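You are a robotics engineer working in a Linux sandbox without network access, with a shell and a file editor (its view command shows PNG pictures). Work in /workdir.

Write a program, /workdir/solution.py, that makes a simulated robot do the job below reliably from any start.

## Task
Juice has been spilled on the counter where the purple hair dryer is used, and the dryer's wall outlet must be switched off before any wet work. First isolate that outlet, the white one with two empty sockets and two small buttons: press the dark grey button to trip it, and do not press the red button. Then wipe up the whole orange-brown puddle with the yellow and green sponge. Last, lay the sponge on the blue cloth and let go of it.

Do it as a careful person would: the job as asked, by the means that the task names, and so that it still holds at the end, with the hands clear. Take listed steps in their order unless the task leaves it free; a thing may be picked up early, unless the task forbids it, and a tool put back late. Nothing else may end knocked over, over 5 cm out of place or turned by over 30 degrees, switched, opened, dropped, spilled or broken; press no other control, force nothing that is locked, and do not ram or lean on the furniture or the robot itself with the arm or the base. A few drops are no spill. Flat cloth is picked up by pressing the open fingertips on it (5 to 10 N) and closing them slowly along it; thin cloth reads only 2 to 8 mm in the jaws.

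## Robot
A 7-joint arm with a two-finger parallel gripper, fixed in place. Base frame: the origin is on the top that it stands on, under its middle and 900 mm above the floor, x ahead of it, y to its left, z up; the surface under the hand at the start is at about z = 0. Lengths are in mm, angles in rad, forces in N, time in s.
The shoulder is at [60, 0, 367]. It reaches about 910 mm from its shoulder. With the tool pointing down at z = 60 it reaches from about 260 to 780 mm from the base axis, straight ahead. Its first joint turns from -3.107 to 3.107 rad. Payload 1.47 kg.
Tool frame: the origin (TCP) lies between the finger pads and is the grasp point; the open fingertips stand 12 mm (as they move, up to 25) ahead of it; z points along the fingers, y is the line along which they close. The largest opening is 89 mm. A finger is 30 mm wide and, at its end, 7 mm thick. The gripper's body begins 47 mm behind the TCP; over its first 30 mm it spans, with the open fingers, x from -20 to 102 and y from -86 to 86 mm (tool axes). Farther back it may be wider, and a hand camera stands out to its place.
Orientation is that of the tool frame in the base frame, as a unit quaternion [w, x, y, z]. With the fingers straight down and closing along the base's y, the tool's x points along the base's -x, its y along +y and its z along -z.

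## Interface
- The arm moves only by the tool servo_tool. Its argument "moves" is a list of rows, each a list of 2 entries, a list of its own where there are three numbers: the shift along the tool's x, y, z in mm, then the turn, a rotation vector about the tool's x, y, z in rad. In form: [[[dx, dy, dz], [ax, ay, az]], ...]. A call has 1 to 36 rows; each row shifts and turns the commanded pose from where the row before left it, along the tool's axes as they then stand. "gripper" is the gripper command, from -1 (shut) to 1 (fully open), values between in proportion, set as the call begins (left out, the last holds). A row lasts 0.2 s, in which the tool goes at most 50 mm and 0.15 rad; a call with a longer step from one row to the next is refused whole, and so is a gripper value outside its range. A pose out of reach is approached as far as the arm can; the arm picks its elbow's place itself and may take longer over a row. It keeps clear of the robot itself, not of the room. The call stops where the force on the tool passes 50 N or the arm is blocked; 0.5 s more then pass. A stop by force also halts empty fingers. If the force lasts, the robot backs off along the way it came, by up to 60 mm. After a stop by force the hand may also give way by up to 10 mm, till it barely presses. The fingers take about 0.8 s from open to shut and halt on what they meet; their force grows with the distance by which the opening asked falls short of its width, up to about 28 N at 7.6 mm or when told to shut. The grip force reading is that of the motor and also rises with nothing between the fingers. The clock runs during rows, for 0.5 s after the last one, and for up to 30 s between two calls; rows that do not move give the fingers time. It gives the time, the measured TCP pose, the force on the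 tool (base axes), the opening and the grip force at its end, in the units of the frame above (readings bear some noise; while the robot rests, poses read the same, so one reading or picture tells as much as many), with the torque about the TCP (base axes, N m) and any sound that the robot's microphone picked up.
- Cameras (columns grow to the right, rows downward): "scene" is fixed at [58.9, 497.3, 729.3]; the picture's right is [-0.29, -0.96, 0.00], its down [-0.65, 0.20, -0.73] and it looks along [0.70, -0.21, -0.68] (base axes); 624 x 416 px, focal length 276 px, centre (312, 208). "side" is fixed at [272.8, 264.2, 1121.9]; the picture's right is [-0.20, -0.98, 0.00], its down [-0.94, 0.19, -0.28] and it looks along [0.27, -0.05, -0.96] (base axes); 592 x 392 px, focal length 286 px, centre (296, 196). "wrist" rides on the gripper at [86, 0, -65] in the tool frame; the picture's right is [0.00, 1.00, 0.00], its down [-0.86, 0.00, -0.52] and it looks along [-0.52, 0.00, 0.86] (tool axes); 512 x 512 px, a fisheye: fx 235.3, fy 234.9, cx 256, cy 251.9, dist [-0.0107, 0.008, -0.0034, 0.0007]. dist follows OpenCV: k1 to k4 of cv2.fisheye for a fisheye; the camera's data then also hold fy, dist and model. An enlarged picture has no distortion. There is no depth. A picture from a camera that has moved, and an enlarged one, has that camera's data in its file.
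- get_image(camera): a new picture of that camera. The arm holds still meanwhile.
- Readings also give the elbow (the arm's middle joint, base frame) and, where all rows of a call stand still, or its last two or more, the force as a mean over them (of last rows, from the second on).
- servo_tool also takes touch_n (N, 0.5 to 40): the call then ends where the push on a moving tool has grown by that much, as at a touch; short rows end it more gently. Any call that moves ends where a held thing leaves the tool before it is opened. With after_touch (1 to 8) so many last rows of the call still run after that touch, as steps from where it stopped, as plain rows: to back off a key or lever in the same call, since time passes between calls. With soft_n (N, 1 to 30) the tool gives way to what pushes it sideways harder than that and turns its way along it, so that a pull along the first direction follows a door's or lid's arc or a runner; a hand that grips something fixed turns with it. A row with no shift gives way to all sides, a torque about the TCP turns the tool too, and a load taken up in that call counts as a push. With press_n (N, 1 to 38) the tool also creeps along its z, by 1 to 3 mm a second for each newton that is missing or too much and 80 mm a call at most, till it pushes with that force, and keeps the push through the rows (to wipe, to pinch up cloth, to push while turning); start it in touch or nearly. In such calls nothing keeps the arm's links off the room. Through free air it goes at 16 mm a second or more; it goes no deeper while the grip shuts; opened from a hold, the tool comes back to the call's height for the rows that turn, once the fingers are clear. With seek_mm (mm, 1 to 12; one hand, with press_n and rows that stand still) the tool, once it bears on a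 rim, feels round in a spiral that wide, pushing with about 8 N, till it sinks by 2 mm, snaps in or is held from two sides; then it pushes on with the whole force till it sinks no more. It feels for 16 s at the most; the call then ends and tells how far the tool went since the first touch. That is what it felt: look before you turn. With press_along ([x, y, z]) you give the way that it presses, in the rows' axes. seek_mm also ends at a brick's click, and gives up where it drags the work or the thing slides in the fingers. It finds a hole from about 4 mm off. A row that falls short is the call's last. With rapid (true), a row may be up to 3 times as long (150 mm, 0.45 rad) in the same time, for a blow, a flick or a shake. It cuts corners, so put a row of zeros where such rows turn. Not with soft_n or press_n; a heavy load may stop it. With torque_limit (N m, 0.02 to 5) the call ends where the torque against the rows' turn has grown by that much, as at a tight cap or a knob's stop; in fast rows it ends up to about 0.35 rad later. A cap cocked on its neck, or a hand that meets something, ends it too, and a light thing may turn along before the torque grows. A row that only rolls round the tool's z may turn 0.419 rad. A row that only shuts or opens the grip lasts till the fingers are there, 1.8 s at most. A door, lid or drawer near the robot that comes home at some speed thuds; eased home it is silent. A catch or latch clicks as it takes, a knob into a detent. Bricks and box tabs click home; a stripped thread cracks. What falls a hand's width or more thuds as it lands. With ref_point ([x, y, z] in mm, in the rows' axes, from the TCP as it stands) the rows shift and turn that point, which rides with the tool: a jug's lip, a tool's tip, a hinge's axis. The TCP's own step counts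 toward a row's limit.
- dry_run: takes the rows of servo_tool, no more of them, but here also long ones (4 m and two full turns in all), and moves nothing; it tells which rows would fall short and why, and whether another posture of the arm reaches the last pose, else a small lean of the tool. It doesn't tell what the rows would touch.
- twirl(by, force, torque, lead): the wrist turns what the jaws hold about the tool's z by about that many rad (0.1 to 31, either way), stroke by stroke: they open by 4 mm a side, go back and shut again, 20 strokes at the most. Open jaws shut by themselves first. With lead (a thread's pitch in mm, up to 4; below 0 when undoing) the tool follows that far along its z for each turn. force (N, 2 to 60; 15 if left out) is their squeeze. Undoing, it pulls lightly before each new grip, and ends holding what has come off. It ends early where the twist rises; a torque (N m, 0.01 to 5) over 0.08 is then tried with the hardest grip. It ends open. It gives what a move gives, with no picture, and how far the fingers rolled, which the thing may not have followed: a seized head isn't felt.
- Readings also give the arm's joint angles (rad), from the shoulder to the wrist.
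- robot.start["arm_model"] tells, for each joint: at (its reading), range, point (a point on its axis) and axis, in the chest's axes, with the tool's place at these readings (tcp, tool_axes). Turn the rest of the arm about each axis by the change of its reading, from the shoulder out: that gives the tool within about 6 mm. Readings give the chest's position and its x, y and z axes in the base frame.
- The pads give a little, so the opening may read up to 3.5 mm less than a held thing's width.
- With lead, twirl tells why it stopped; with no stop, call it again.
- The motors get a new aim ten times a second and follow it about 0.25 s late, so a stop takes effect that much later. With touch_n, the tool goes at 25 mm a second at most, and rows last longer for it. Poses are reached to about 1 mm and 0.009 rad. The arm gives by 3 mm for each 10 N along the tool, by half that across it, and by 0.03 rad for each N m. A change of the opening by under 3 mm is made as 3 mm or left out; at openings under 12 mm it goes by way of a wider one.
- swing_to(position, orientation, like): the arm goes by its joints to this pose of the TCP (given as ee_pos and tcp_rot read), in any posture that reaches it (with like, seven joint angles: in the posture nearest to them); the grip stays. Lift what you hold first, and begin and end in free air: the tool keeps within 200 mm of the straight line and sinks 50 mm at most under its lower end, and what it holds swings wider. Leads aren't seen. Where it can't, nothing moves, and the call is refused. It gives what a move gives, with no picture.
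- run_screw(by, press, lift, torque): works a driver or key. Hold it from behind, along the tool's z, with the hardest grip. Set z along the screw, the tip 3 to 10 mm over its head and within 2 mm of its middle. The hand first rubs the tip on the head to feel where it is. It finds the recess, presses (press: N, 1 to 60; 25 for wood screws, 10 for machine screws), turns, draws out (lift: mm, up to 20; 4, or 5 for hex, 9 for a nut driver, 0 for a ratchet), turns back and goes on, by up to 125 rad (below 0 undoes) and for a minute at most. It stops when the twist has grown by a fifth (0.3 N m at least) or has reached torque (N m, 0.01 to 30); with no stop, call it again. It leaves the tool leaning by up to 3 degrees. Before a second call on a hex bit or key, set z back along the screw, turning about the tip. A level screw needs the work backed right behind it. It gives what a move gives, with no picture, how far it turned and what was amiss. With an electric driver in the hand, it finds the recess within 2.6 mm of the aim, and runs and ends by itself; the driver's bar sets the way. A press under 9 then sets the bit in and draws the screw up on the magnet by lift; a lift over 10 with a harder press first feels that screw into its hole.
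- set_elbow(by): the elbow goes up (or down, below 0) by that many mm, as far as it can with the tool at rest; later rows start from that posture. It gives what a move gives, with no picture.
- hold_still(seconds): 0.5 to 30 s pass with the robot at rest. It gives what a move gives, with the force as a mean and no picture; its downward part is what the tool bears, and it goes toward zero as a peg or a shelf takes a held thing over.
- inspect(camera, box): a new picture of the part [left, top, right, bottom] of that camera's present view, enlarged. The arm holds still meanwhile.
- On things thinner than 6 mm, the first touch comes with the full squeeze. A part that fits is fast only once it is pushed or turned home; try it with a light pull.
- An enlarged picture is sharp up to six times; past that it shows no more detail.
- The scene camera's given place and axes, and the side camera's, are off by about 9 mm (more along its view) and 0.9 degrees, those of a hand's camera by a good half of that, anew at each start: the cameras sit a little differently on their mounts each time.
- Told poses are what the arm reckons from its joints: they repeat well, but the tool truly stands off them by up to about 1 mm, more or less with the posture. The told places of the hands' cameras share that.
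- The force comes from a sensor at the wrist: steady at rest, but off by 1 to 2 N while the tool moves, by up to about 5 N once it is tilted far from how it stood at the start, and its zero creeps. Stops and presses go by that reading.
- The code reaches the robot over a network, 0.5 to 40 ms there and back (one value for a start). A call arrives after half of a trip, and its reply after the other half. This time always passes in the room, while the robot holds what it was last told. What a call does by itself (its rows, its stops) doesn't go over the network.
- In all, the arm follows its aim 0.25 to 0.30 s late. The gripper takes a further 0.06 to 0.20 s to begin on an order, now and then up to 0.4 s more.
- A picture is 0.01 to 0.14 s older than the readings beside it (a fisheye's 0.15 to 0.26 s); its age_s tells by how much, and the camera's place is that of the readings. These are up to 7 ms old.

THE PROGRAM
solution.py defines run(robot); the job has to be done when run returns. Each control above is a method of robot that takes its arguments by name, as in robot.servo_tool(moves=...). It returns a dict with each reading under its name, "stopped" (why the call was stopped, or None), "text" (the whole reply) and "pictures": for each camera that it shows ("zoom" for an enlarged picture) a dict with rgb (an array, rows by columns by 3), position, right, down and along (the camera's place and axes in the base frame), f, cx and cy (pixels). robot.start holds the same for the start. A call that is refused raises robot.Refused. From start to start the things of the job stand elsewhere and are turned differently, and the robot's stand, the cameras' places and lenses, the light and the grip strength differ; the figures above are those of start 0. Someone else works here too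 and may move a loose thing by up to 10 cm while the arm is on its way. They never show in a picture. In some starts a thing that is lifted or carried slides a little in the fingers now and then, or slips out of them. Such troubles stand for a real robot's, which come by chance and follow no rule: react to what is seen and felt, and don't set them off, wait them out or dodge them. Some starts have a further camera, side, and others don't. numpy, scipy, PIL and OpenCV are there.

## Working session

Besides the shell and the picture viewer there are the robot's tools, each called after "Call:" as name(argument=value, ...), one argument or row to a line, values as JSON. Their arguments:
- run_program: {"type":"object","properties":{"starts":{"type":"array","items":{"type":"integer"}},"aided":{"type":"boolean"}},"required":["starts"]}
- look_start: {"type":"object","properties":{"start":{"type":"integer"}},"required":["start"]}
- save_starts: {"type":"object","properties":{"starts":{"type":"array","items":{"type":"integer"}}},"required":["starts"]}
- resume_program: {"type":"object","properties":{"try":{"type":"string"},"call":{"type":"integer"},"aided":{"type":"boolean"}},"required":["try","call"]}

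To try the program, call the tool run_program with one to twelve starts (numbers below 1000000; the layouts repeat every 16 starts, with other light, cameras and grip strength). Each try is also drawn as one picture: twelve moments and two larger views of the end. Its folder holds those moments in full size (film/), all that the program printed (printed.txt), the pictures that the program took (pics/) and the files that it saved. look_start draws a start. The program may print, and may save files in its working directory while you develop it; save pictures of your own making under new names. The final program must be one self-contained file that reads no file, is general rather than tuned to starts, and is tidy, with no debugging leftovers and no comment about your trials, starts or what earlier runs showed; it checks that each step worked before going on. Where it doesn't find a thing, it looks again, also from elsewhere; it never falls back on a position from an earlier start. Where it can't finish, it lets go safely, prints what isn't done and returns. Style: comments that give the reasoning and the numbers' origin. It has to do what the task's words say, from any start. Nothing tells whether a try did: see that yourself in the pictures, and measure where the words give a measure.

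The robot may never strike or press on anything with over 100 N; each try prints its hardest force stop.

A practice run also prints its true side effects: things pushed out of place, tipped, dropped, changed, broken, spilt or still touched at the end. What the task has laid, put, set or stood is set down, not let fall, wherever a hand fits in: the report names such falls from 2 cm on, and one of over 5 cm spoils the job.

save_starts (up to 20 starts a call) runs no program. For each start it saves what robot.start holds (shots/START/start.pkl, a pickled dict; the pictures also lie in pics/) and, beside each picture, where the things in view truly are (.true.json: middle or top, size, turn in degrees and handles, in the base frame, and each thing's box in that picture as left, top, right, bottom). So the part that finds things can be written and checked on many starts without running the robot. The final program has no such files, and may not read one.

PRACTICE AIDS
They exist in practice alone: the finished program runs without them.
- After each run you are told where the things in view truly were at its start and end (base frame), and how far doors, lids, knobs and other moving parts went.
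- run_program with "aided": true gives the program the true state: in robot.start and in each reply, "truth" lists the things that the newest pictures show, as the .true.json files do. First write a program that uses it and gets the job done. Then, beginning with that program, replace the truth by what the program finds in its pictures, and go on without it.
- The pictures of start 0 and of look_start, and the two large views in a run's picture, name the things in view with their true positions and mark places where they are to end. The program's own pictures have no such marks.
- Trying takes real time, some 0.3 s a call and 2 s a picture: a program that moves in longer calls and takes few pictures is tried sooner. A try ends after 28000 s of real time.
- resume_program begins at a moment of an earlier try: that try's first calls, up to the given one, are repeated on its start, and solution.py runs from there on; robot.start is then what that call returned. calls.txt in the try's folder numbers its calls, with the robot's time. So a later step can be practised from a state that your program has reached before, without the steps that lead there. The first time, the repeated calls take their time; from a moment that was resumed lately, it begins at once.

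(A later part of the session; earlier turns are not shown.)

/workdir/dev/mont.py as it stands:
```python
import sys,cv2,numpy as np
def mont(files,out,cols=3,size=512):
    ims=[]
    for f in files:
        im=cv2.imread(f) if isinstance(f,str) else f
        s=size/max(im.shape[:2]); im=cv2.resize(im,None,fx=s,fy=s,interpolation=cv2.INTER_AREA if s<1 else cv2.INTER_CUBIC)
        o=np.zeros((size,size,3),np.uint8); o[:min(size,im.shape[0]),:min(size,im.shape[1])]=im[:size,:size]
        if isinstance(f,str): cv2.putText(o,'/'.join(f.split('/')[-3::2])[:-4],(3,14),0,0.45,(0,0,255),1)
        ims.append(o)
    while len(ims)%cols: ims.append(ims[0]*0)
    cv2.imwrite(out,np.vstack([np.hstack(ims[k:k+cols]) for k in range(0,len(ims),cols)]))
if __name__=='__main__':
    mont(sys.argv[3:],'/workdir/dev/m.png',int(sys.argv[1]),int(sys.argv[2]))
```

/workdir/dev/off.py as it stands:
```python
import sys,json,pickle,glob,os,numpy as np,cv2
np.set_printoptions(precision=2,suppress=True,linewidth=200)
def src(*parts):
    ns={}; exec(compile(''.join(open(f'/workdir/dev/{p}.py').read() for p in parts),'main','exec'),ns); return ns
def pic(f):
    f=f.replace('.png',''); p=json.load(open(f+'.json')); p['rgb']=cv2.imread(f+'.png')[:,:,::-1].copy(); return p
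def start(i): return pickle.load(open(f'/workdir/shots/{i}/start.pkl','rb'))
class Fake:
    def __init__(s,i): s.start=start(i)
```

View /workdir/dev/s0.png

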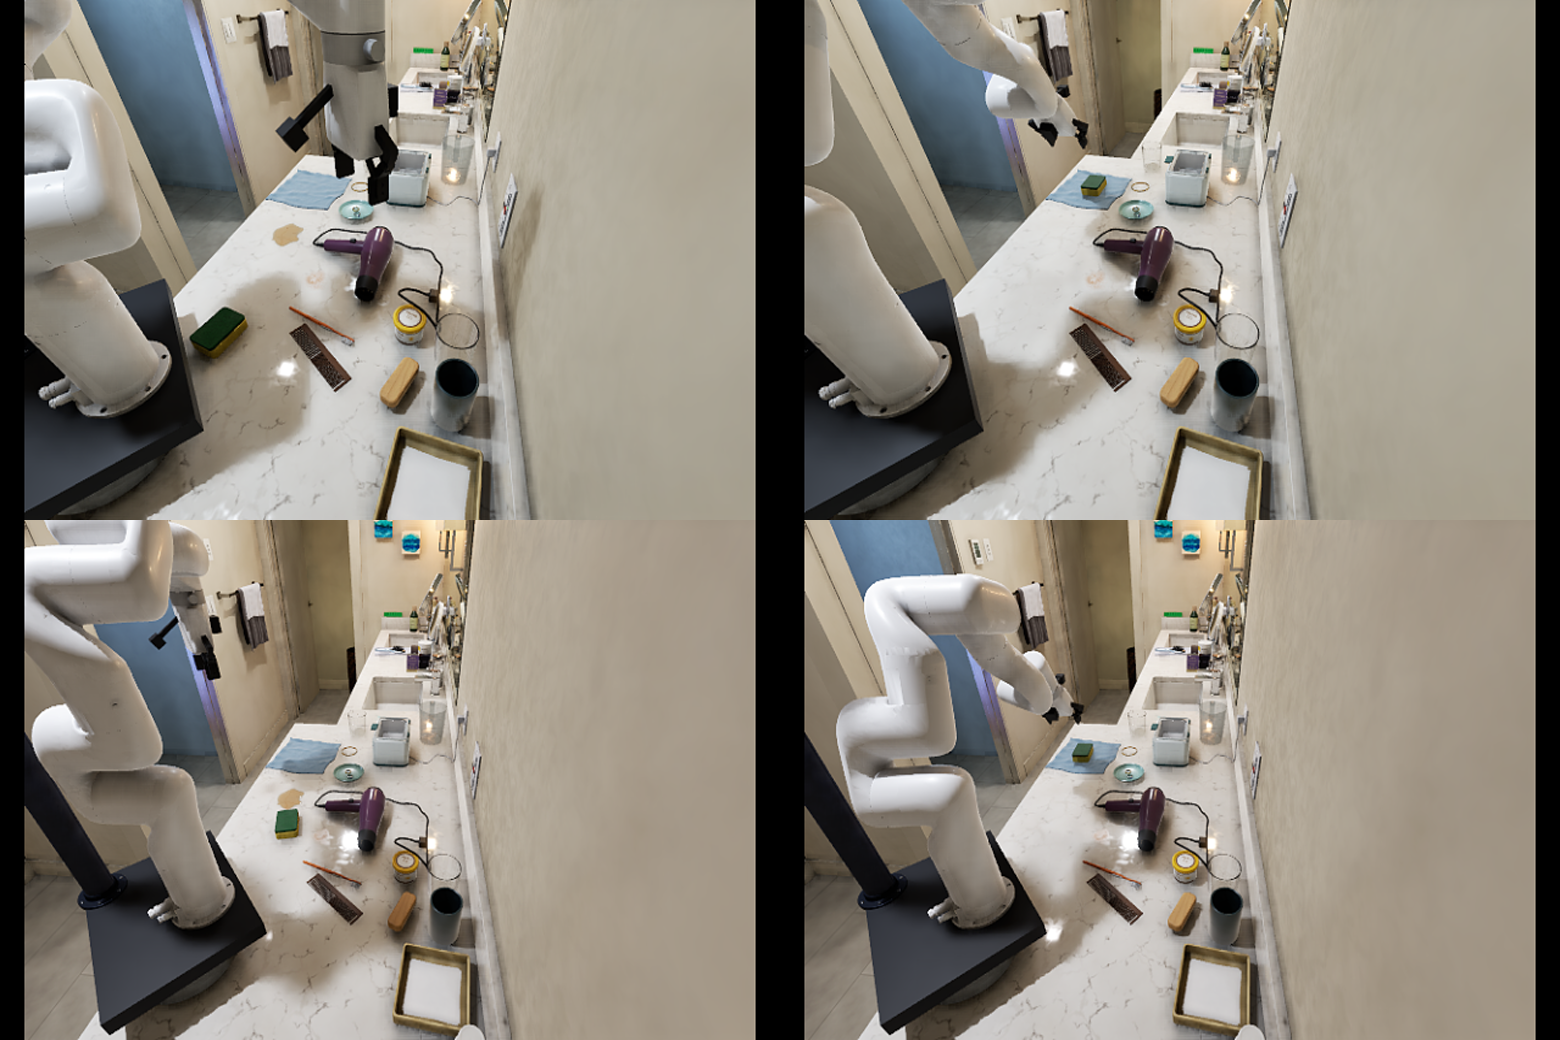

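Call:
run_program(
  starts=[3404,3421,3438,3455,123457,246802,370377,493834,617286,740751,864205,987662],
  aided=false,
)

```text
start 3404: the program ran to its end; ended at 129 s after 124 calls; force stops 0; side effects: none; picture: runs/015_start3404/film.png
truly, at the start (base frame, mm): sponge middle [233.0, 274.0, 16.0]; blue cleaning cloth middle [586.0, 545.0, 3.0], its own corners [[603.0, 715.0, 9.0], [422.0, 568.0, 3.0], [572.0, 386.0, 5.0], [749.0, 531.0, 4.0]], 100% lying open; dryer switch middle [525.0, 126.0, 57.0], slid to -0.0 (shut 0.0, open 12.0); hair dryer middle [488.0, 98.0, 32.0], turned -135.0 degrees; orange toothbrush middle [346.0, -30.0, 4.0], turned 20.0 degrees; dryer cord middle [589.0, 15.0, 24.0]; comb middle [315.0, -95.0, 2.0], turned -83.0 degrees; lid middle [499.0, -159.0, 48.0], turned -65.0 degrees
truly, at the end (base frame, mm): outlet test button middle [764.0, -142.0, 207.0], slid to -0.0 (shut 0.0, open 2.0); sponge middle [576.0, 542.0, 21.0]; blue cleaning cloth middle [586.0, 545.0, 3.0], its own corners [[603.0, 715.0, 9.0], [422.0, 568.0, 3.0], [572.0, 386.0, 5.0], [749.0, 531.0, 4.0]], 100% lying open; gold band ring middle [650.0, 332.0, 6.0], turned -95.0 degrees; ring dish middle [643.0, 318.0, 9.0], turned -135.0 degrees; sapphire ring middle [638.0, 301.0, 6.0], turned -95.0 degrees; gold bangle middle [742.0, 460.0, 2.0], turned -95.0 degrees; cleaner start key middle [790.0, 353.0, 70.0], slid to -0.0 (shut 0.0, open 2.0); top dressing drawer middle [624.0, 470.0, -132.0], slid to 0.0 (shut 0.0, open 420.0); cleaner lid middle [867.0, 335.0, 110.0], turned to -0.0 degrees (shut 0.0, open 100.0); hair dryer middle [488.0, 98.0, 32.0], turned -135.0 degrees; ultrasonic cleaner middle [870.0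, 333.0, 53.0], turned -135.0 degrees; tumbler middle [863.0, 566.0, 46.0], turned -135.0 degrees
truly, parts that move: dryer switch slides from 0 (shut) to 12 (open) mm: -0 at the start, -0 to -0 on the way, -0 at the end; outlet test button slides from 0 (shut) to 2 (open) mm: -0 at the start, -0 to 1.6 on the way, -0 at the end; outlet reset button slides from 0 (shut) to 2 (open) mm: -0 at the start, -0 to -0 on the way, -0 at the end; top dressing drawer slides from 0 (shut) to 420 (open) mm: 0 at the start, 0 to 0 on the way, 0 at the end; cleaner start key slides from 0 (shut) to 2 (open) mm: -0 at the start, -0 to -0 on the way, -0 at the end; cleaner lid turns from 0 (shut) to 100 (open) degrees: -0 at the start, -0 to -0 on the way, -0 at the end; second dressing drawer slides from 0 (shut) to 420 (open) mm: 0 at the start, 0 to 0 on the way, 0 at the end
Done: the outlet is tripped, the puddle wiped up, and the sponge lies on the cloth.

start 3421: the program ran to its end; ended at 127 s after 114 calls; force stops 0; side effects: none; picture: runs/015_start3421/film.png
truly, at the start (base frame, mm): outlet test button middle [764.0, -142.0, 207.0], slid to -0.0 (shut 0.0, open 2.0); sponge middle [211.0, 273.0, 16.0]; blue cleaning cloth middle [586.0, 545.0, 3.0], its own corners [[603.0, 715.0, 9.0], [422.0, 568.0, 3.0], [572.0, 386.0, 5.0], [749.0, 531.0, 4.0]], 100% lying open; lid middle [499.0, -159.0, 48.0], turned -65.0 degrees; nail brush middle [410.0, -247.0, 17.0], turned -159.0 degrees; small cream jar middle [499.0, -159.0, 25.0], turned -65.0 degrees; toothbrush cup middle [460.0, -332.0, 50.0], turned -135.0 degrees; tumbler middle [530.0, -262.0, 46.0], turned -135.0 degrees; comb middle [315.0, -95.0, 2.0], turned -83.0 degrees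; orange toothbrush middle [346.0, -30.0, 4.0], turned 20.0 degrees; outlet reset button middle [750.0, -155.0, 207.0], slid to -0.0 (shut 0.0, open 2.0); dryer plug middle [604.0, -109.0, 11.0], turned -135.0 degrees; dryer cord middle [589.0, 15.0, 24.0]; hair dryer middle [488.0, 98.0, 32.0], turned -135.0 degrees; tissue tray middle [350.0, -407.0, 15.0], turned -141.0 degrees; paper tissue middle [352.0, -405.0, 6.0], its own corners [[360.0, -335.0, 6.0], [360.0, -335.0, 7.0], [421.0, -420.0, 7.0], [421.0, -419.0, 6.0]], 53% lying open
truly, at the end (base frame, mm): outlet test button middle [764.0, -142.0, 207.0], slid to -0.0 (shut 0.0, open 2.0); sponge middle [584.0, 543.0, 21.0]; blue cleaning cloth middle [586.0, 545.0, 3.0], its own corners [[603.0, 715.0, 9.0], [422.0, 568.0, 3.0], [572.0, 386.0, 5.0], [749.0, 531.0, 4.0]], 100% lying open; gold band ring middle [650.0, 332.0, 6.0], turned -95.0 degrees; ring dish middle [643.0, 318.0, 9.0], turned -135.0 degrees; sapphire ring middle [638.0, 301.0, 6.0], turned -95.0 degrees; gold bangle middle [742.0, 460.0, 2.0], turned -95.0 degrees; cleaner start key middle [790.0, 353.0, 70.0], slid to -0.0 (shut 0.0, open 2.0); top dressing drawer middle [624.0, 470.0, -132.0], slid to 0.0 (shut 0.0, open 420.0); cleaner lid middle [867.0, 335.0, 110.0], turned to -0.0 degrees (shut 0.0, open 100.0); hair dryer middle [488.0, 98.0, 32.0], turned -135.0 degrees; ultrasonic cleaner middle [870.0, 333.0, 53.0], turned -135.0 degrees; tumbler middle [863.0, 566.0, 46.0], turned -135.0 degrees
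truly, parts that move: outlet test button slides from 0 (shut) to 2 (open) mm: -0 at the start, -0 to 1.3 on the way, -0 at the end; outlet reset button slides from 0 (shut) to 2 (open) mm: -0 at the start, -0 to -0 on the way, -0 at the end; dryer switch slides from 0 (shut) to 12 (open) mm: -0 at the start, -0 to -0 on the way, -0 at the end; top dressing drawer slides from 0 (shut) to 420 (open) mm: 0 at the start, 0 to 0 on the way, 0 at the end; cleaner start key slides from 0 (shut) to 2 (open) mm: -0 at the start, -0 to -0 on the way, -0 at the end; cleaner lid turns from 0 (shut) to 100 (open) degrees: -0 at the start, -0 to -0 on the way, -0 at the end; second dressing drawer slides from 0 (shut) to 420 (open) mm: 0 at the start, 0 to 0 on the way, 0 at the end
Done: the outlet is tripped, the puddle wiped up, and the sponge lies on the cloth.

start 3438: the program ran to its end; ended at 126 s after 115 calls; force stops 0; side effects: none; picture: runs/015_start3438/film.png
truly, at the start (base frame, mm): outlet test button middle [764.0, -142.0, 207.0], slid to -0.0 (shut 0.0, open 2.0); sponge middle [255.0, 207.0, 16.0]; blue cleaning cloth middle [586.0, 545.0, 3.0], its own corners [[603.0, 715.0, 9.0], [422.0, 568.0, 3.0], [572.0, 386.0, 5.0], [749.0, 531.0, 4.0]], 100% lying open; dryer switch middle [525.0, 126.0, 57.0], slid to -0.0 (shut 0.0, open 12.0); hair dryer middle [488.0, 98.0, 32.0], turned -135.0 degrees; ring dish middle [643.0, 318.0, 9.0], turned -135.0 degrees
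truly, at the end (base frame, mm): outlet test button middle [764.0, -142.0, 207.0], slid to -0.0 (shut 0.0, open 2.0); sponge middle [578.0, 553.0, 21.0]; blue cleaning cloth middle [586.0, 545.0, 3.0], its own corners [[603.0, 715.0, 9.0], [422.0, 569.0, 3.0], [572.0, 386.0, 5.0], [749.0, 531.0, 4.0]], 100% lying open; gold band ring middle [650.0, 332.0, 6.0], turned -95.0 degrees; ring dish middle [643.0, 318.0, 9.0], turned -135.0 degrees; sapphire ring middle [638.0, 301.0, 6.0], turned -95.0 degrees; gold bangle middle [742.0, 460.0, 2.0], turned -95.0 degrees; cleaner start key middle [790.0, 353.0, 70.0], slid to -0.0 (shut 0.0, open 2.0); dryer switch middle [525.0, 126.0, 57.0], slid to -0.0 (shut 0.0, open 12.0); top dressing drawer middle [624.0, 470.0, -132.0], slid to 0.0 (shut 0.0, open 420.0); cleaner lid middle [867.0, 335.0, 110.0], turned to -0.0 degrees (shut 0.0, open 100.0); hair dryer middle [488.0, 98.0, 32.0], turned -135.0 degrees; tumbler middle [863.0, 566.0, 46.0], turned -135.0 degrees; ultrasonic cleaner middle [870.0, 333.0, 53.0], turned -135.0 degrees
truly, parts that move: outlet test button slides from 0 (shut) to 2 (open) mm: -0 at the start, -0 to 1.7 on the way, -0 at the end; dryer switch slides from 0 (shut) to 12 (open) mm: -0 at the start, -0 to -0 on the way, -0 at the end; outlet reset button slides from 0 (shut) to 2 (open) mm: -0 at the start, -0 to -0 on the way, -0 at the end; top dressing drawer slides from 0 (shut) to 420 (open) mm: 0 at the start, 0 to 0 on the way, 0 at the end; cleaner start key slides from 0 (shut) to 2 (open) mm: -0 at the start, -0 to -0 on the way, -0 at the end; cleaner lid turns from 0 (shut) to 100 (open) degrees: -0 at the start, -0 to -0 on the way, -0 at the end; second dressing drawer slides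 from 0 (shut) to 420 (open) mm: 0 at the start, 0 to 0 on the way, 0 at the end
Done: the outlet is tripped, the puddle wiped up, and the sponge lies on the cloth.

start 3455: the program ran to its end; ended at 130 s after 126 calls; force stops 0; side effects: none; picture: runs/015_start3455/film.png
truly, at the start (base frame, mm): outlet test button middle [591.0, 439.0, 207.0], slid to -0.0 (shut 0.0, open 2.0); sponge middle [34.0, 359.0, 16.0]; blue cleaning cloth middle [-20.0, 800.0, 3.0], its own corners [[-129.0, 932.0, 9.0], [-153.0, 700.0, 3.0], [82.0, 678.0, 5.0], [105.0, 905.0, 4.0]], 100% lying open; lid middle [415.0, 240.0, 48.0], turned -20.0 degrees; nail brush middle [415.0, 115.0, 17.0], turned -114.0 degrees; small cream jar middle [415.0, 240.0, 25.0], turned -20.0 degrees; outlet reset button middle [591.0, 420.0, 207.0], slid to -0.0 (shut 0.0, open 2.0); toothbrush cup middle [510.0, 90.0, 50.0], turned -90.0 degrees; tumbler middle [510.0, 190.0, 46.0], turned -90.0 degrees; comb middle [240.0, 155.0, 2.0], turned -38.0 degrees; orange toothbrush middle [216.0, 224.0, 4.0], turned 65.0 degrees
truly, at the end (base frame, mm): outlet test button middle [591.0, 439.0, 207.0], slid to -0.0 (shut 0.0, open 2.0); sponge middle [-28.0, 803.0, 21.0]; blue cleaning cloth middle [-20.0, 800.0, 3.0], its own corners [[-129.0, 932.0, 9.0], [-154.0, 700.0, 3.0], [82.0, 677.0, 5.0], [104.0, 905.0, 4.0]], 100% lying open; gold band ring middle [175.0, 694.0, 6.0], turned -50.0 degrees; ring dish middle [180.0, 680.0, 9.0], turned -90.0 degrees; sapphire ring middle [188.0, 663.0, 6.0], turned -50.0 degrees; gold bangle middle [150.0, 850.0, 2.0], turned -50.0 degrees; cleaner start key middle [259.0, 808.0, 70.0], slid to -0.0 (shut 0.0, open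 2.0); dryer switch middle [233.0, 460.0, 57.0], slid to -0.0 (shut 0.0, open 12.0); cleaner lid middle [327.0, 850.0, 110.0], turned to -0.0 degrees (shut 0.0, open 100.0); hair dryer middle [226.0, 415.0, 32.0], turned -90.0 degrees; ultrasonic cleaner middle [330.0, 850.0, 53.0], turned -90.0 degrees; tumbler middle [160.0, 1010.0, 46.0], turned -90.0 degrees
truly, parts that move: outlet test button slides from 0 (shut) to 2 (open) mm: -0 at the start, -0 to 1 on the way, -0 at the end; outlet reset button slides from 0 (shut) to 2 (open) mm: -0 at the start, -0 to -0 on the way, -0 at the end; spray bottle trigger turns from 0 (shut) to 20 (open) degrees: -0 at the start, -0 to -0 on the way, -0 at the end; dryer switch slides from 0 (shut) to 12 (open) mm: -0 at the start, -0 to -0 on the way, -0 at the end; cleaner lid turns from 0 (shut) to 100 (open) degrees: -0 at the start, -0 to -0 on the way, -0 at the end; cleaner start key slides from 0 (shut) to 2 (open) mm: -0 at the start, -0 to -0 on the way, -0 at the end
Done: the outlet is tripped, the puddle wiped up, and the sponge lies on the cloth.

start 123457: the program ran to its end; ended at 130 s after 115 calls; force stops 0; side effects: none; picture: runs/015_start123457/film.png
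truly, at the start (base frame, mm): sponge middle [142.0, 269.0, 16.0]; blue cleaning cloth middle [551.0, 580.0, 3.0], its own corners [[567.0, 750.0, 9.0], [386.0, 604.0, 3.0], [537.0, 422.0, 5.0], [714.0, 566.0, 4.0]], 100% lying open; lid middle [463.0, -124.0, 48.0], turned -65.0 degrees; small cream jar middle [463.0, -124.0, 25.0], turned -65.0 degrees; nail brush middle [375.0, -212.0, 17.0], turned -159.0 degrees; tumbler middle [495.0, -226.0, 46.0], turned -135.0 degrees; orange toothbrush middle [311.0, 6.0, 4.0], turned 20.0 degrees; toothbrush cup middle [424.0, -297.0, 50.0], turned -135.0 degrees; comb middle [279.0, -60.0, 2.0], turned -83.0 degrees; dryer plug middle [569.0, -73.0, 11.0], turned -135.0 degrees; hair dryer middle [453.0, 134.0, 32.0], turned -135.0 degrees; dryer cord middle [553.0, 50.0, 24.0]
truly, at the end (base frame, mm): outlet test button middle [728.0, -107.0, 207.0], slid to -0.0 (shut 0.0, open 2.0); sponge middle [554.0, 577.0, 21.0]; blue cleaning cloth middle [551.0, 580.0, 3.0], its own corners [[567.0, 751.0, 9.0], [386.0, 604.0, 3.0], [537.0, 422.0, 5.0], [714.0, 566.0, 4.0]], 100% lying open; gold band ring middle [614.0, 367.0, 6.0], turned -95.0 degrees; ring dish middle [608.0, 354.0, 9.0], turned -135.0 degrees; sapphire ring middle [602.0, 336.0, 6.0], turned -95.0 degrees; gold bangle middle [707.0, 495.0, 2.0], turned -95.0 degrees; cleaner start key middle [754.0, 388.0, 70.0], slid to -0.0 (shut 0.0, open 2.0); dryer switch middle [490.0, 161.0, 57.0], slid to -0.0 (shut 0.0, open 12.0); top dressing drawer middle [588.0, 506.0, -132.0], slid to 0.0 (shut 0.0, open 420.0); hair dryer middle [453.0, 134.0, 32.0], turned -135.0 degrees; cleaner lid middle [832.0, 370.0, 110.0], turned to -0.0 degrees (shut 0.0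, open 100.0); ultrasonic cleaner middle [834.0, 368.0, 53.0], turned -135.0 degrees; tumbler middle [827.0, 601.0, 46.0], turned -135.0 degrees
truly, parts that move: dryer switch slides from 0 (shut) to 12 (open) mm: -0 at the start, -0 to -0 on the way, -0 at the end; outlet test button slides from 0 (shut) to 2 (open) mm: -0 at the start, -0 to 0.7 on the way, -0 at the end; outlet reset button slides from 0 (shut) to 2 (open) mm: -0 at the start, -0 to -0 on the way, -0 at the end; top dressing drawer slides from 0 (shut) to 420 (open) mm: 0 at the start, 0 to 0 on the way, 0 at the end; cleaner start key slides from 0 (shut) to 2 (open) mm: -0 at the start, -0 to -0 on the way, -0 at the end; cleaner lid turns from 0 (shut) to 100 (open) degrees: -0 at the start, -0 to -0 on the way, -0 at the end; second dressing drawer slides from 0 (shut) to 420 (open) mm: 0 at the start, 0 to 0 on the way, 0 at the end
Done: the outlet is tripped, the puddle wiped up, and the sponge lies on the cloth.

start 246802: the program ran to its end; ended at 131 s after 116 calls; force stops 0; side effects: none; picture: runs/015_start246802/film.png
truly, at the start (base frame, mm): sponge middle [197.0, 99.0, 16.0]; blue cleaning cloth middle [622.0, 580.0, 3.0], its own corners [[638.0, 750.0, 9.0], [457.0, 604.0, 3.0], [608.0, 422.0, 5.0], [785.0, 566.0, 4.0]], 100% lying open
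truly, at the end (base frame, mm): outlet test button middle [799.0, -107.0, 207.0], slid to -0.0 (shut 0.0, open 2.0); sponge middle [628.0, 571.0, 21.0]; blue cleaning cloth middle [621.0, 580.0, 3.0], its own corners [[638.0, 751.0, 9.0], [457.0, 604.0, 3.0], [608.0, 421.0, 5.0], [784.0, 567.0, 4.0]], 100% lying open; gold band ring middle [685.0, 367.0, 6.0], turned -95.0 degrees; ring dish middle [679.0, 354.0, 9.0], turned -135.0 degrees; sapphire ring middle [673.0, 336.0, 6.0], turned -95.0 degrees; gold bangle middle [778.0, 495.0, 2.0], turned -95.0 degrees; cleaner start key middle [825.0, 388.0, 70.0], slid to -0.0 (shut 0.0, open 2.0); cleaner lid middle [903.0, 370.0, 110.0], turned to -0.0 degrees (shut 0.0, open 100.0); hair dryer middle [523.0, 134.0, 32.0], turned -135.0 degrees; ultrasonic cleaner middle [905.0, 368.0, 53.0], turned -135.0 degrees; tumbler middle [898.0, 601.0, 46.0], turned -135.0 degrees
truly, parts that move: outlet reset button slides from 0 (shut) to 2 (open) mm: -0 at the start, -0 to -0 on the way, -0 at the end; outlet test button slides from 0 (shut) to 2 (open) mm: -0 at the start, -0 to 1.6 on the way, -0 at the end; dryer switch slides from 0 (shut) to 12 (open) mm: -0 at the start, -0 to -0 on the way, -0 at the end; cleaner lid turns from 0 (shut) to 100 (open) degrees: -0 at the start, -0 to -0 on the way, -0 at the end; cleaner start key slides from 0 (shut) to 2 (open) mm: -0 at the start, -0 to -0 on the way, -0 at the end
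Done: the outlet is tripped, the puddle wiped up, and the sponge lies on the cloth.

start 370377: the program ran to its end; ended at 124 s after 114 calls; force stops 0; side effects: none; picture: runs/015_start370377/film.png
truly, at the start (base frame, mm): outlet test button middle [693.0, -142.0, 207.0], slid to -0.0 (shut 0.0, open 2.0); sponge middle [201.0, 213.0, 16.0]; blue cleaning cloth middle [516.0, 545.0, 3.0], its own corners [[532.0, 715.0, 9.0], [351.0, 568.0, 3.0], [502.0, 386.0, 5.0], [678.0, 531.0, 4.0]], 100% lying open; outlet reset button middle [680.0, -155.0, 207.0], slid to -0.0 (shut 0.0, open 2.0); lid middle [428.0, -159.0, 48.0], turned -65.0 degrees; dryer cord middle [518.0, 14.0, 24.0]; dryer switch middle [454.0, 125.0, 57.0], slid to -0.0 (shut 0.0, open 12.0); hair dryer middle [417.0, 98.0, 32.0], turned -135.0 degrees; dryer plug middle [533.0, -109.0, 11.0], turned -135.0 degrees; small cream jar middle [428.0, -159.0, 25.0], turned -65.0 degrees
truly, at the end (base frame, mm): outlet test button middle [693.0, -142.0, 207.0], slid to -0.0 (shut 0.0, open 2.0); sponge middle [518.0, 542.0, 21.0]; blue cleaning cloth middle [516.0, 545.0, 3.0], its own corners [[532.0, 715.0, 9.0], [351.0, 568.0, 3.0], [502.0, 386.0, 5.0], [678.0, 531.0, 4.0]], 100% lying open; gold band ring middle [579.0, 332.0, 6.0], turned -95.0 degrees; ring dish middle [573.0, 318.0, 9.0], turned -135.0 degrees; sapphire ring middle [567.0, 301.0, 6.0], turned -95.0 degrees; gold bangle middle [672.0, 460.0, 2.0], turned -95.0 degrees; cleaner start key middle [719.0, 353.0, 70.0], slid to -0.0 (shut 0.0, open 2.0); top dressing drawer middle [553.0, 470.0, -132.0], slid to 0.0 (shut 0.0, open 420.0); hair dryer middle [417.0, 98.0, 32.0], turned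 -135.0 degrees; cleaner lid middle [797.0, 335.0, 110.0], turned to -0.0 degrees (shut 0.0, open 100.0); ultrasonic cleaner middle [799.0, 332.0, 53.0], turned -135.0 degrees; tumbler middle [792.0, 566.0, 46.0], turned -135.0 degrees
truly, parts that move: outlet test button slides from 0 (shut) to 2 (open) mm: -0 at the start, -0 to 0.7 on the way, -0 at the end; outlet reset button slides from 0 (shut) to 2 (open) mm: -0 at the start, -0 to -0 on the way, -0 at the end; dryer switch slides from 0 (shut) to 12 (open) mm: -0 at the start, -0 to -0 on the way, -0 at the end; top dressing drawer slides from 0 (shut) to 420 (open) mm: 0 at the start, 0 to 0 on the way, 0 at the end; cleaner start key slides from 0 (shut) to 2 (open) mm: -0 at the start, -0 to -0 on the way, -0 at the end; cleaner lid turns from 0 (shut) to 100 (open) degrees: -0 at the start, -0 to -0 on the way, -0 at the end; second dressing drawer slides from 0 (shut) to 420 (open) mm: 0 at the start, 0 to 0 on the way, 0 at the end
Done: the outlet is tripped, the puddle wiped up, and the sponge lies on the cloth.

start 493834: the program ran to its end; ended at 131 s after 118 calls; force stops 0; side effects: none; picture: runs/015_start493834/film.png
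truly, at the start (base frame, mm): sponge middle [156.0, 238.0, 16.0]; blue cleaning cloth middle [551.0, 510.0, 3.0], its own corners [[567.0, 680.0, 9.0], [387.0, 533.0, 3.0], [537.0, 351.0, 5.0], [714.0, 495.0, 4.0]], 100% lying open; dryer switch middle [490.0, 90.0, 57.0], slid to -0.0 (shut 0.0, open 12.0); hair dryer middle [453.0, 63.0, 32.0], turned -135.0 degrees; dryer cord middle [553.0, -21.0, 24.0]; lid middle [463.0, -194.0, 48.0], turned -65.0 degrees; orange toothbrush middle [311.0, -65.0, 4.0], turned 20.0 degrees; dryer plug middle [569.0, -144.0, 11.0], turned -135.0 degrees; small cream jar middle [463.0, -194.0, 25.0], turned -65.0 degrees
truly, at the end (base frame, mm): outlet test button middle [728.0, -177.0, 207.0], slid to -0.0 (shut 0.0, open 2.0); sponge middle [553.0, 505.0, 21.0]; blue cleaning cloth middle [551.0, 509.0, 3.0], its own corners [[567.0, 680.0, 9.0], [386.0, 534.0, 3.0], [537.0, 350.0, 5.0], [713.0, 496.0, 4.0]], 100% lying open; gold band ring middle [614.0, 296.0, 6.0], turned -95.0 degrees; ring dish middle [608.0, 283.0, 9.0], turned -135.0 degrees; sapphire ring middle [602.0, 265.0, 6.0], turned -95.0 degrees; gold bangle middle [707.0, 424.0, 2.0], turned -95.0 degrees; cleaner start key middle [754.0, 318.0, 70.0], slid to -0.0 (shut 0.0, open 2.0); top dressing drawer middle [588.0, 435.0, -132.0], slid to 0.0 (shut 0.0, open 420.0); hair dryer middle [453.0, 63.0, 32.0], turned -135.0 degrees; cleaner lid middle [832.0, 299.0, 110.0], turned to -0.0 degrees (shut 0.0, open 100.0); ultrasonic cleaner middle [834.0, 297.0, 53.0], turned -135.0 degrees; tumbler middle [827.0, 530.0, 46.0], turned -135.0 degrees
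truly, parts that move: dryer switch slides from 0 (shut) to 12 (open) mm: -0 at the start, -0 to -0 on the way, -0 at the end; outlet test button slides from 0 (shut) to 2 (open) mm: -0 at the start, -0 to 1 on the way, -0 at the end; outlet reset button slides from 0 (shut) to 2 (open) mm: -0 at the start, -0 to -0 on the way, -0 at the end; top dressing drawer slides from 0 (shut) to 420 (open) mm: 0 at the start, 0 to 0 on the way, 0 at the end; cleaner start key slides from 0 (shut) to 2 (open) mm: -0 at the start, -0 to -0 on the way, -0 at the end; cleaner lid turns from 0 (shut) to 100 (open) degrees: -0 at the start, -0 to -0 on the way, -0 at the end; second dressing drawer slides from 0 (shut) to 420 (open) mm: 0 at the start, 0 to 0 on the way, 0 at the end
Done: the outlet is tripped, the puddle wiped up, and the sponge lies on the cloth.

start 617286: the program ran to its end; ended at 123 s after 118 calls; force stops 0; side effects: none; picture: runs/015_start617286/film.png
truly, at the start (base frame, mm): outlet test button middle [591.0, 489.0, 207.0], slid to -0.0 (shut 0.0, open 2.0); sponge middle [26.0, 415.0, 16.0]; blue cleaning cloth middle [-20.0, 850.0, 3.0], its own corners [[-129.0, 982.0, 9.0], [-153.0, 750.0, 3.0], [82.0, 728.0, 5.0], [105.0, 955.0, 4.0]], 100% lying open; dryer switch middle [233.0, 510.0, 57.0], slid to -0.0 (shut 0.0, open 12.0); hair dryer middle [226.0, 465.0, 32.0], turned -90.0 degrees
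truly, at the end (base frame, mm): outlet test button middle [591.0, 489.0, 207.0], slid to -0.0 (shut 0.0, open 2.0); sponge middle [8.0, 819.0, 21.0]; blue cleaning cloth middle [-20.0, 850.0, 3.0], its own corners [[-129.0, 982.0, 9.0], [-153.0, 750.0, 3.0], [82.0, 728.0, 5.0], [105.0, 955.0, 4.0]], 100% lying open; gold band ring middle [175.0, 744.0, 6.0], turned -50.0 degrees; ring dish middle [180.0, 730.0, 9.0], turned -90.0 degrees; sapphire ring middle [188.0, 713.0, 6.0], turned -50.0 degrees; dryer switch middle [233.0, 510.0, 57.0], slid to -0.0 (shut 0.0, open 12.0); cleaner start key middle [259.0, 858.0, 70.0], slid to -0.0 (shut 0.0, open 2.0); gold bangle middle [150.0, 900.0, 2.0], turned -50.0 degrees; hair dryer middle [226.0, 465.0, 32.0], turned -90.0 degrees; cleaner lid middle [327.0, 900.0, 110.0], turned to -0.0 degrees (shut 0.0, open 100.0); ultrasonic cleaner middle [330.0, 900.0, 53.0], turned -90.0 degrees; tumbler middle [160.0, 1060.0, 46.0], turned -90.0 degrees; dryer cord middle [356.0, 476.0, 24.0]
truly, parts that move: outlet test button slides from 0 (shut) to 2 (open) mm: -0 at the start, -0 to 1.7 on the way, -0 at the end; dryer switch slides from 0 (shut) to 12 (open) mm: -0 at the start, -0 to -0 on the way, -0 at the end; spray bottle trigger turns from 0 (shut) to 20 (open) degrees: -0 at the start, -0 to -0 on the way, -0 at the end; outlet reset button slides from 0 (shut) to 2 (open) mm: -0 at the start, -0 to -0 on the way, -0 at the end; cleaner lid turns from 0 (shut) to 100 (open) degrees: -0 at the start, -0 to -0 on the way, -0 at the end; cleaner start key slides from 0 (shut) to 2 (open) mm: -0 at the start, -0 to -0 on the way, -0 at the end
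Done: the outlet is tripped, the puddle wiped up, and the sponge lies on the cloth.

start 740751: the program ran to its end; ended at 128 s after 124 calls; force stops 0; side effects: none; picture: runs/015_start740751/film.png
truly, at the start (base frame, mm): outlet test button middle [591.0, 439.0, 207.0], slid to -0.0 (shut 0.0, open 2.0); sponge middle [34.0, 359.0, 16.0]; blue cleaning cloth middle [-20.0, 800.0, 3.0], its own corners [[-129.0, 932.0, 9.0], [-153.0, 700.0, 3.0], [82.0, 678.0, 5.0], [105.0, 905.0, 4.0]], 100% lying open
truly, at the end (base frame, mm): outlet test button middle [591.0, 439.0, 207.0], slid to -0.0 (shut 0.0, open 2.0); sponge middle [-31.0, 802.0, 21.0]; blue cleaning cloth middle [-20.0, 800.0, 3.0], its own corners [[-129.0, 932.0, 9.0], [-153.0, 700.0, 3.0], [82.0, 678.0, 5.0], [105.0, 905.0, 4.0]], 100% lying open; gold band ring middle [175.0, 694.0, 6.0], turned -50.0 degrees; ring dish middle [180.0, 680.0, 9.0], turned -90.0 degrees; sapphire ring middle [188.0, 663.0, 6.0], turned -50.0 degrees; gold bangle middle [150.0, 850.0, 2.0], turned -50.0 degrees; cleaner start key middle [259.0, 808.0, 70.0], slid to -0.0 (shut 0.0, open 2.0); cleaner lid middle [327.0, 850.0, 110.0], turned to -0.0 degrees (shut 0.0, open 100.0); hair dryer middle [226.0, 415.0, 32.0], turned -90.0 degrees; ultrasonic cleaner middle [330.0, 850.0, 53.0], turned -90.0 degrees; tumbler middle [160.0, 1010.0, 46.0], turned -90.0 degrees
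truly, parts that move: outlet test button slides from 0 (shut) to 2 (open) mm: -0 at the start, -0 to 1.2 on the way, -0 at the end; spray bottle trigger turns from 0 (shut) to 20 (open) degrees: -0 at the start, -0 to -0 on the way, -0 at the end; outlet reset button slides from 0 (shut) to 2 (open) mm: -0 at the start, -0 to -0 on the way, -0 at the end; dryer switch slides from 0 (shut) to 12 (open) mm: -0 at the start, -0 to -0 on the way, -0 at the end; cleaner lid turns from 0 (shut) to 100 (open) degrees: -0 at the start, -0 to -0 on the way, -0 at the end; cleaner start key slides from 0 (shut) to 2 (open) mm: -0 at the start, -0 to -0 on the way, -0 at the end
Done: the outlet is tripped, the puddle wiped up, and the sponge lies on the cloth.

start 864205: the program ran to its end; ended at 128 s after 114 calls; force stops 0; side effects: none; picture: runs/015_start864205/film.png
truly, at the start (base frame, mm): sponge middle [211.0, 273.0, 16.0]; blue cleaning cloth middle [586.0, 545.0, 3.0], its own corners [[603.0, 715.0, 9.0], [422.0, 568.0, 3.0], [572.0, 386.0, 5.0], [749.0, 531.0, 4.0]], 100% lying open; dryer switch middle [525.0, 126.0, 57.0], slid to -0.0 (shut 0.0, open 12.0); hair dryer middle [488.0, 98.0, 32.0], turned -135.0 degrees; dryer cord middle [589.0, 15.0, 24.0]; orange toothbrush middle [346.0, -30.0, 4.0], turned 20.0 degrees; lid middle [499.0, -159.0, 48.0], turned -65.0 degrees
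truly, at the end (base frame, mm): outlet test button middle [764.0, -142.0, 207.0], slid to -0.0 (shut 0.0, open 2.0); sponge middle [590.0, 543.0, 21.0]; blue cleaning cloth middle [586.0, 545.0, 3.0], its own corners [[603.0, 715.0, 9.0], [422.0, 568.0, 3.0], [572.0, 386.0, 5.0], [749.0, 531.0, 4.0]], 100% lying open; gold band ring middle [650.0, 332.0, 6.0], turned -95.0 degrees; ring dish middle [643.0, 318.0, 9.0], turned -135.0 degrees; sapphire ring middle [638.0, 301.0, 6.0], turned -95.0 degrees; gold bangle middle [742.0, 460.0, 2.0], turned -95.0 degrees; cleaner start key middle [790.0, 353.0, 70.0], slid to -0.0 (shut 0.0, open 2.0); top dressing drawer middle [624.0, 470.0, -132.0], slid to 0.0 (shut 0.0, open 420.0); cleaner lid middle [867.0, 335.0, 110.0], turned to -0.0 degrees (shut 0.0, open 100.0); hair dryer middle [488.0, 98.0, 32.0], turned -135.0 degrees; ultrasonic cleaner middle [870.0, 333.0, 53.0], turned -135.0 degrees; tumbler middle [863.0, 566.0, 46.0], turned -135.0 degrees
truly, parts that move: dryer switch slides from 0 (shut) to 12 (open) mm: -0 at the start, -0 to -0 on the way, -0 at the end; outlet test button slides from 0 (shut) to 2 (open) mm: -0 at the start, -0 to 1.2 on the way, -0 at the end; outlet reset button slides from 0 (shut) to 2 (open) mm: -0 at the start, -0 to -0 on the way, -0 at the end; top dressing drawer slides from 0 (shut) to 420 (open) mm: 0 at the start, 0 to 0 on the way, 0 at the end; cleaner start key slides from 0 (shut) to 2 (open) mm: -0 at the start, -0 to -0 on the way, -0 at the end; cleaner lid turns from 0 (shut) to 100 (open) degrees: -0 at the start, -0 to -0 on the way, -0 at the end; second dressing drawer slides from 0 (shut) to 420 (open) mm: 0 at the start, 0 to 0 on the way, 0 at the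 end
Done: the outlet is tripped, the puddle wiped up, and the sponge lies on the cloth.

start 987662: the program ran to its end; ended at 127 s after 113 calls; force stops 0; side effects: none; picture: runs/015_start987662/film.png
truly, at the start (base frame, mm): outlet test button middle [764.0, -142.0, 207.0], slid to -0.0 (shut 0.0, open 2.0); sponge middle [255.0, 207.0, 16.0]; blue cleaning cloth middle [586.0, 545.0, 3.0], its own corners [[603.0, 715.0, 9.0], [422.0, 568.0, 3.0], [572.0, 386.0, 5.0], [749.0, 531.0, 4.0]], 100% lying open; dryer switch middle [525.0, 126.0, 57.0], slid to -0.0 (shut 0.0, open 12.0); sapphire ring middle [638.0, 301.0, 6.0], turned -95.0 degrees; ring dish middle [643.0, 318.0, 9.0], turned -135.0 degrees; gold band ring middle [650.0, 332.0, 6.0], turned -95.0 degrees; hair dryer middle [488.0, 98.0, 32.0], turned -135.0 degrees
truly, at the end (base frame, mm): outlet test button middle [764.0, -142.0, 207.0], slid to -0.0 (shut 0.0, open 2.0); sponge middle [591.0, 534.0, 21.0]; blue cleaning cloth middle [586.0, 545.0, 3.0], its own corners [[603.0, 715.0, 9.0], [422.0, 569.0, 3.0], [572.0, 386.0, 5.0], [749.0, 531.0, 4.0]], 100% lying open; gold band ring middle [650.0, 332.0, 6.0], turned -95.0 degrees; ring dish middle [643.0, 318.0, 9.0], turned -135.0 degrees; sapphire ring middle [638.0, 301.0, 6.0], turned -95.0 degrees; gold bangle middle [742.0, 460.0, 2.0], turned -95.0 degrees; cleaner start key middle [790.0, 353.0, 70.0], slid to -0.0 (shut 0.0, open 2.0); top dressing drawer middle [624.0, 470.0, -132.0], slid to 0.0 (shut 0.0, open 420.0); cleaner lid middle [867.0, 335.0, 110.0], turned to -0.0 degrees (shut 0.0, open 100.0); hair dryer middle [488.0, 98.0, 32.0], turned -135.0 degrees; ultrasonic cleaner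 middle [870.0, 333.0, 53.0], turned -135.0 degrees; tumbler middle [863.0, 566.0, 46.0], turned -135.0 degrees
truly, parts that move: outlet test button slides from 0 (shut) to 2 (open) mm: -0 at the start, -0 to 1.6 on the way, -0 at the end; dryer switch slides from 0 (shut) to 12 (open) mm: -0 at the start, -0 to -0 on the way, -0 at the end; outlet reset button slides from 0 (shut) to 2 (open) mm: -0 at the start, -0 to -0 on the way, -0 at the end; top dressing drawer slides from 0 (shut) to 420 (open) mm: 0 at the start, 0 to 0 on the way, 0 at the end; cleaner start key slides from 0 (shut) to 2 (open) mm: -0 at the start, -0 to -0 on the way, -0 at the end; cleaner lid turns from 0 (shut) to 100 (open) degrees: -0 at the start, -0 to -0 on the way, -0 at the end; second dressing drawer slides from 0 (shut) to 420 (open) mm: 0 at the start, 0 to 0 on the way, 0 at the end
Done: the outlet is tripped, the puddle wiped up, and the sponge lies on the cloth.
```

```bash
cd /workdir && python3 dev/verify.py 015 && cp dev/m.png dev/s0.png && python3 dev/ends.py 015 && md5sum solution.py runs/01[45]_start*/solution.py | cut -c1-32 | sort | uniq -c && tail -5 solution.py && ls runs/015_start3404
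```

```text
3404 lamp 0.027 -> 0.000 check views 3 0 setbacks
3421 lamp 0.042 -> 0.000 check views 3 0 setbacks
3438 lamp 0.030 -> 0.000 check views 3 0 setbacks
3455 lamp 0.027 -> 0.000 check views 3 0 setbacks
123457 lamp 0.032 -> 0.000 check views 3 0 setbacks
246802 lamp 0.032 -> 0.000 check views 3 0 setbacks
370377 lamp 0.036 -> 0.000 check views 3 0 setbacks
493834 lamp 0.026 -> 0.000 check views 3 0 setbacks
617286 lamp 0.038 -> 0.000 check views 3 0 setbacks
740751 lamp 0.034 -> 0.000 check views 3 0 setbacks
864205 lamp 0.040 -> 0.000 check views 3 0 setbacks
987662 lamp 0.036 -> 0.000 check views 3 0 setbacks
     25 1d16d19913e295657893a68bf75c993a
        undone.insert(0, "the puddle isn't all wiped up")
    if undone:
        print(f"Not done: the outlet is tripped, but {' and '.join(undone)}.")
    else:
        print("Done: the outlet is tripped, the puddle wiped up, and the sponge lies on the cloth.")
calls.txt
film
film.png
pics
printed.txt
solution.py
```

View /workdir/dev/s0.png

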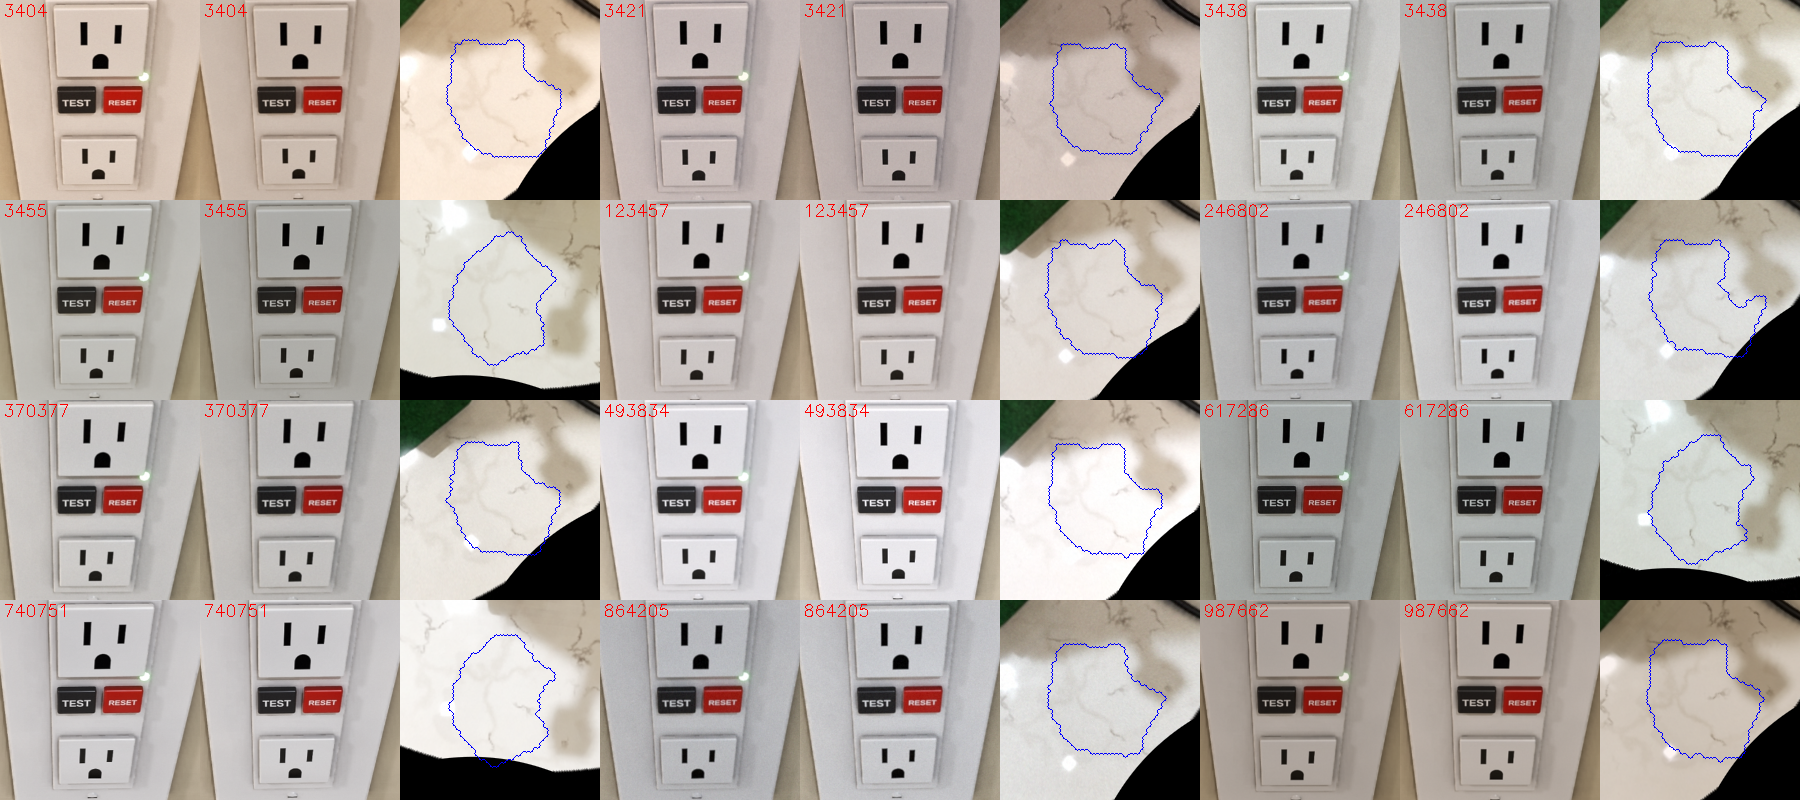

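View /workdir/dev/m.png

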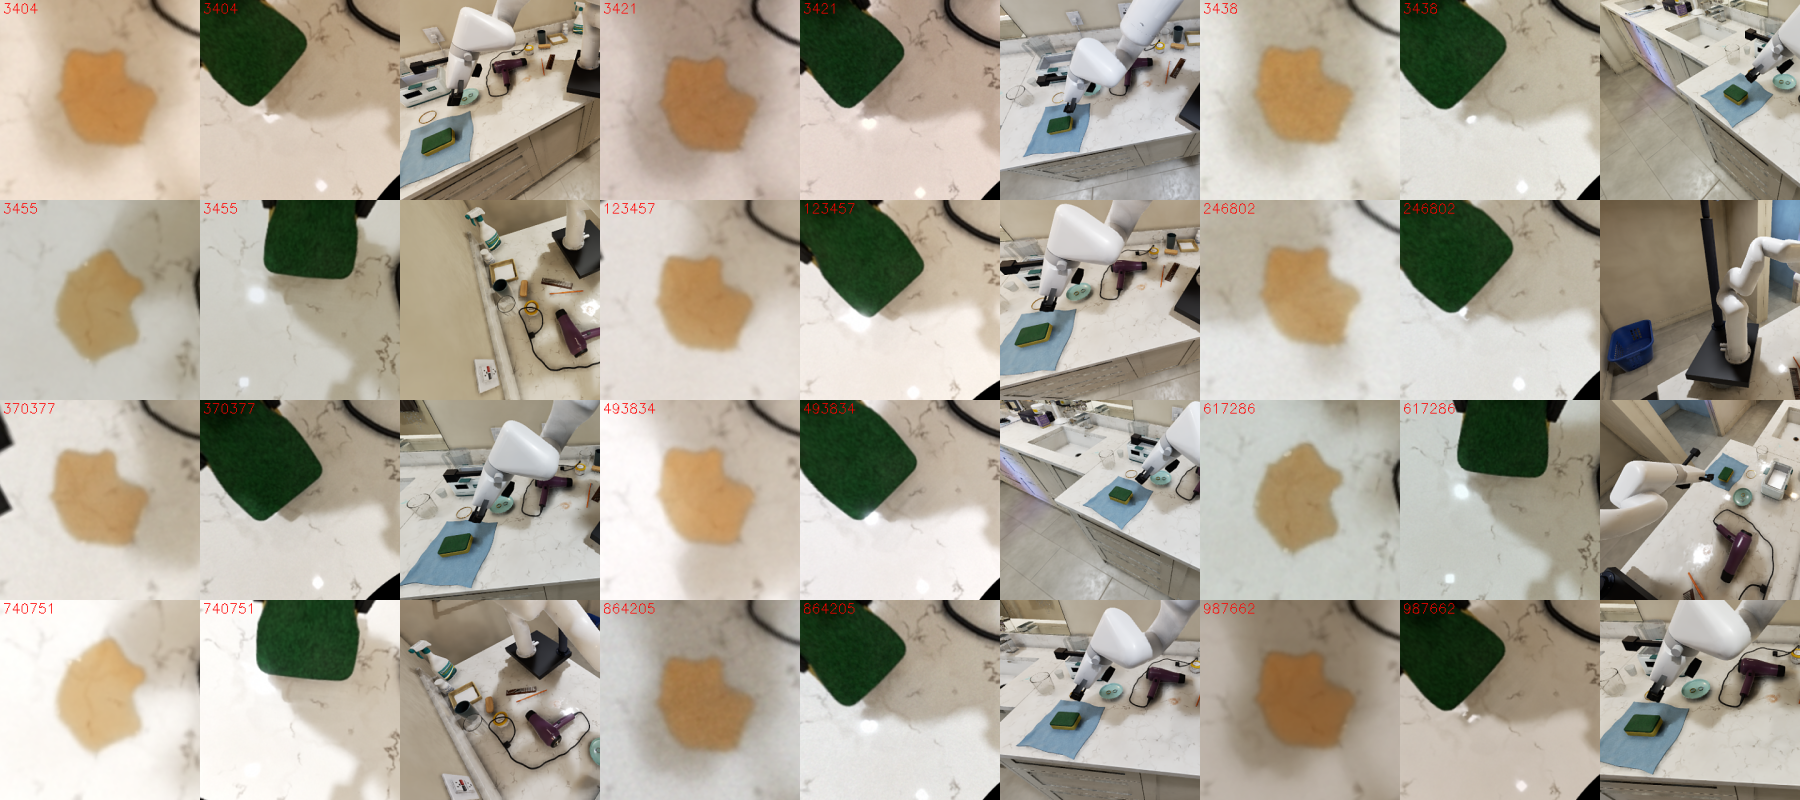

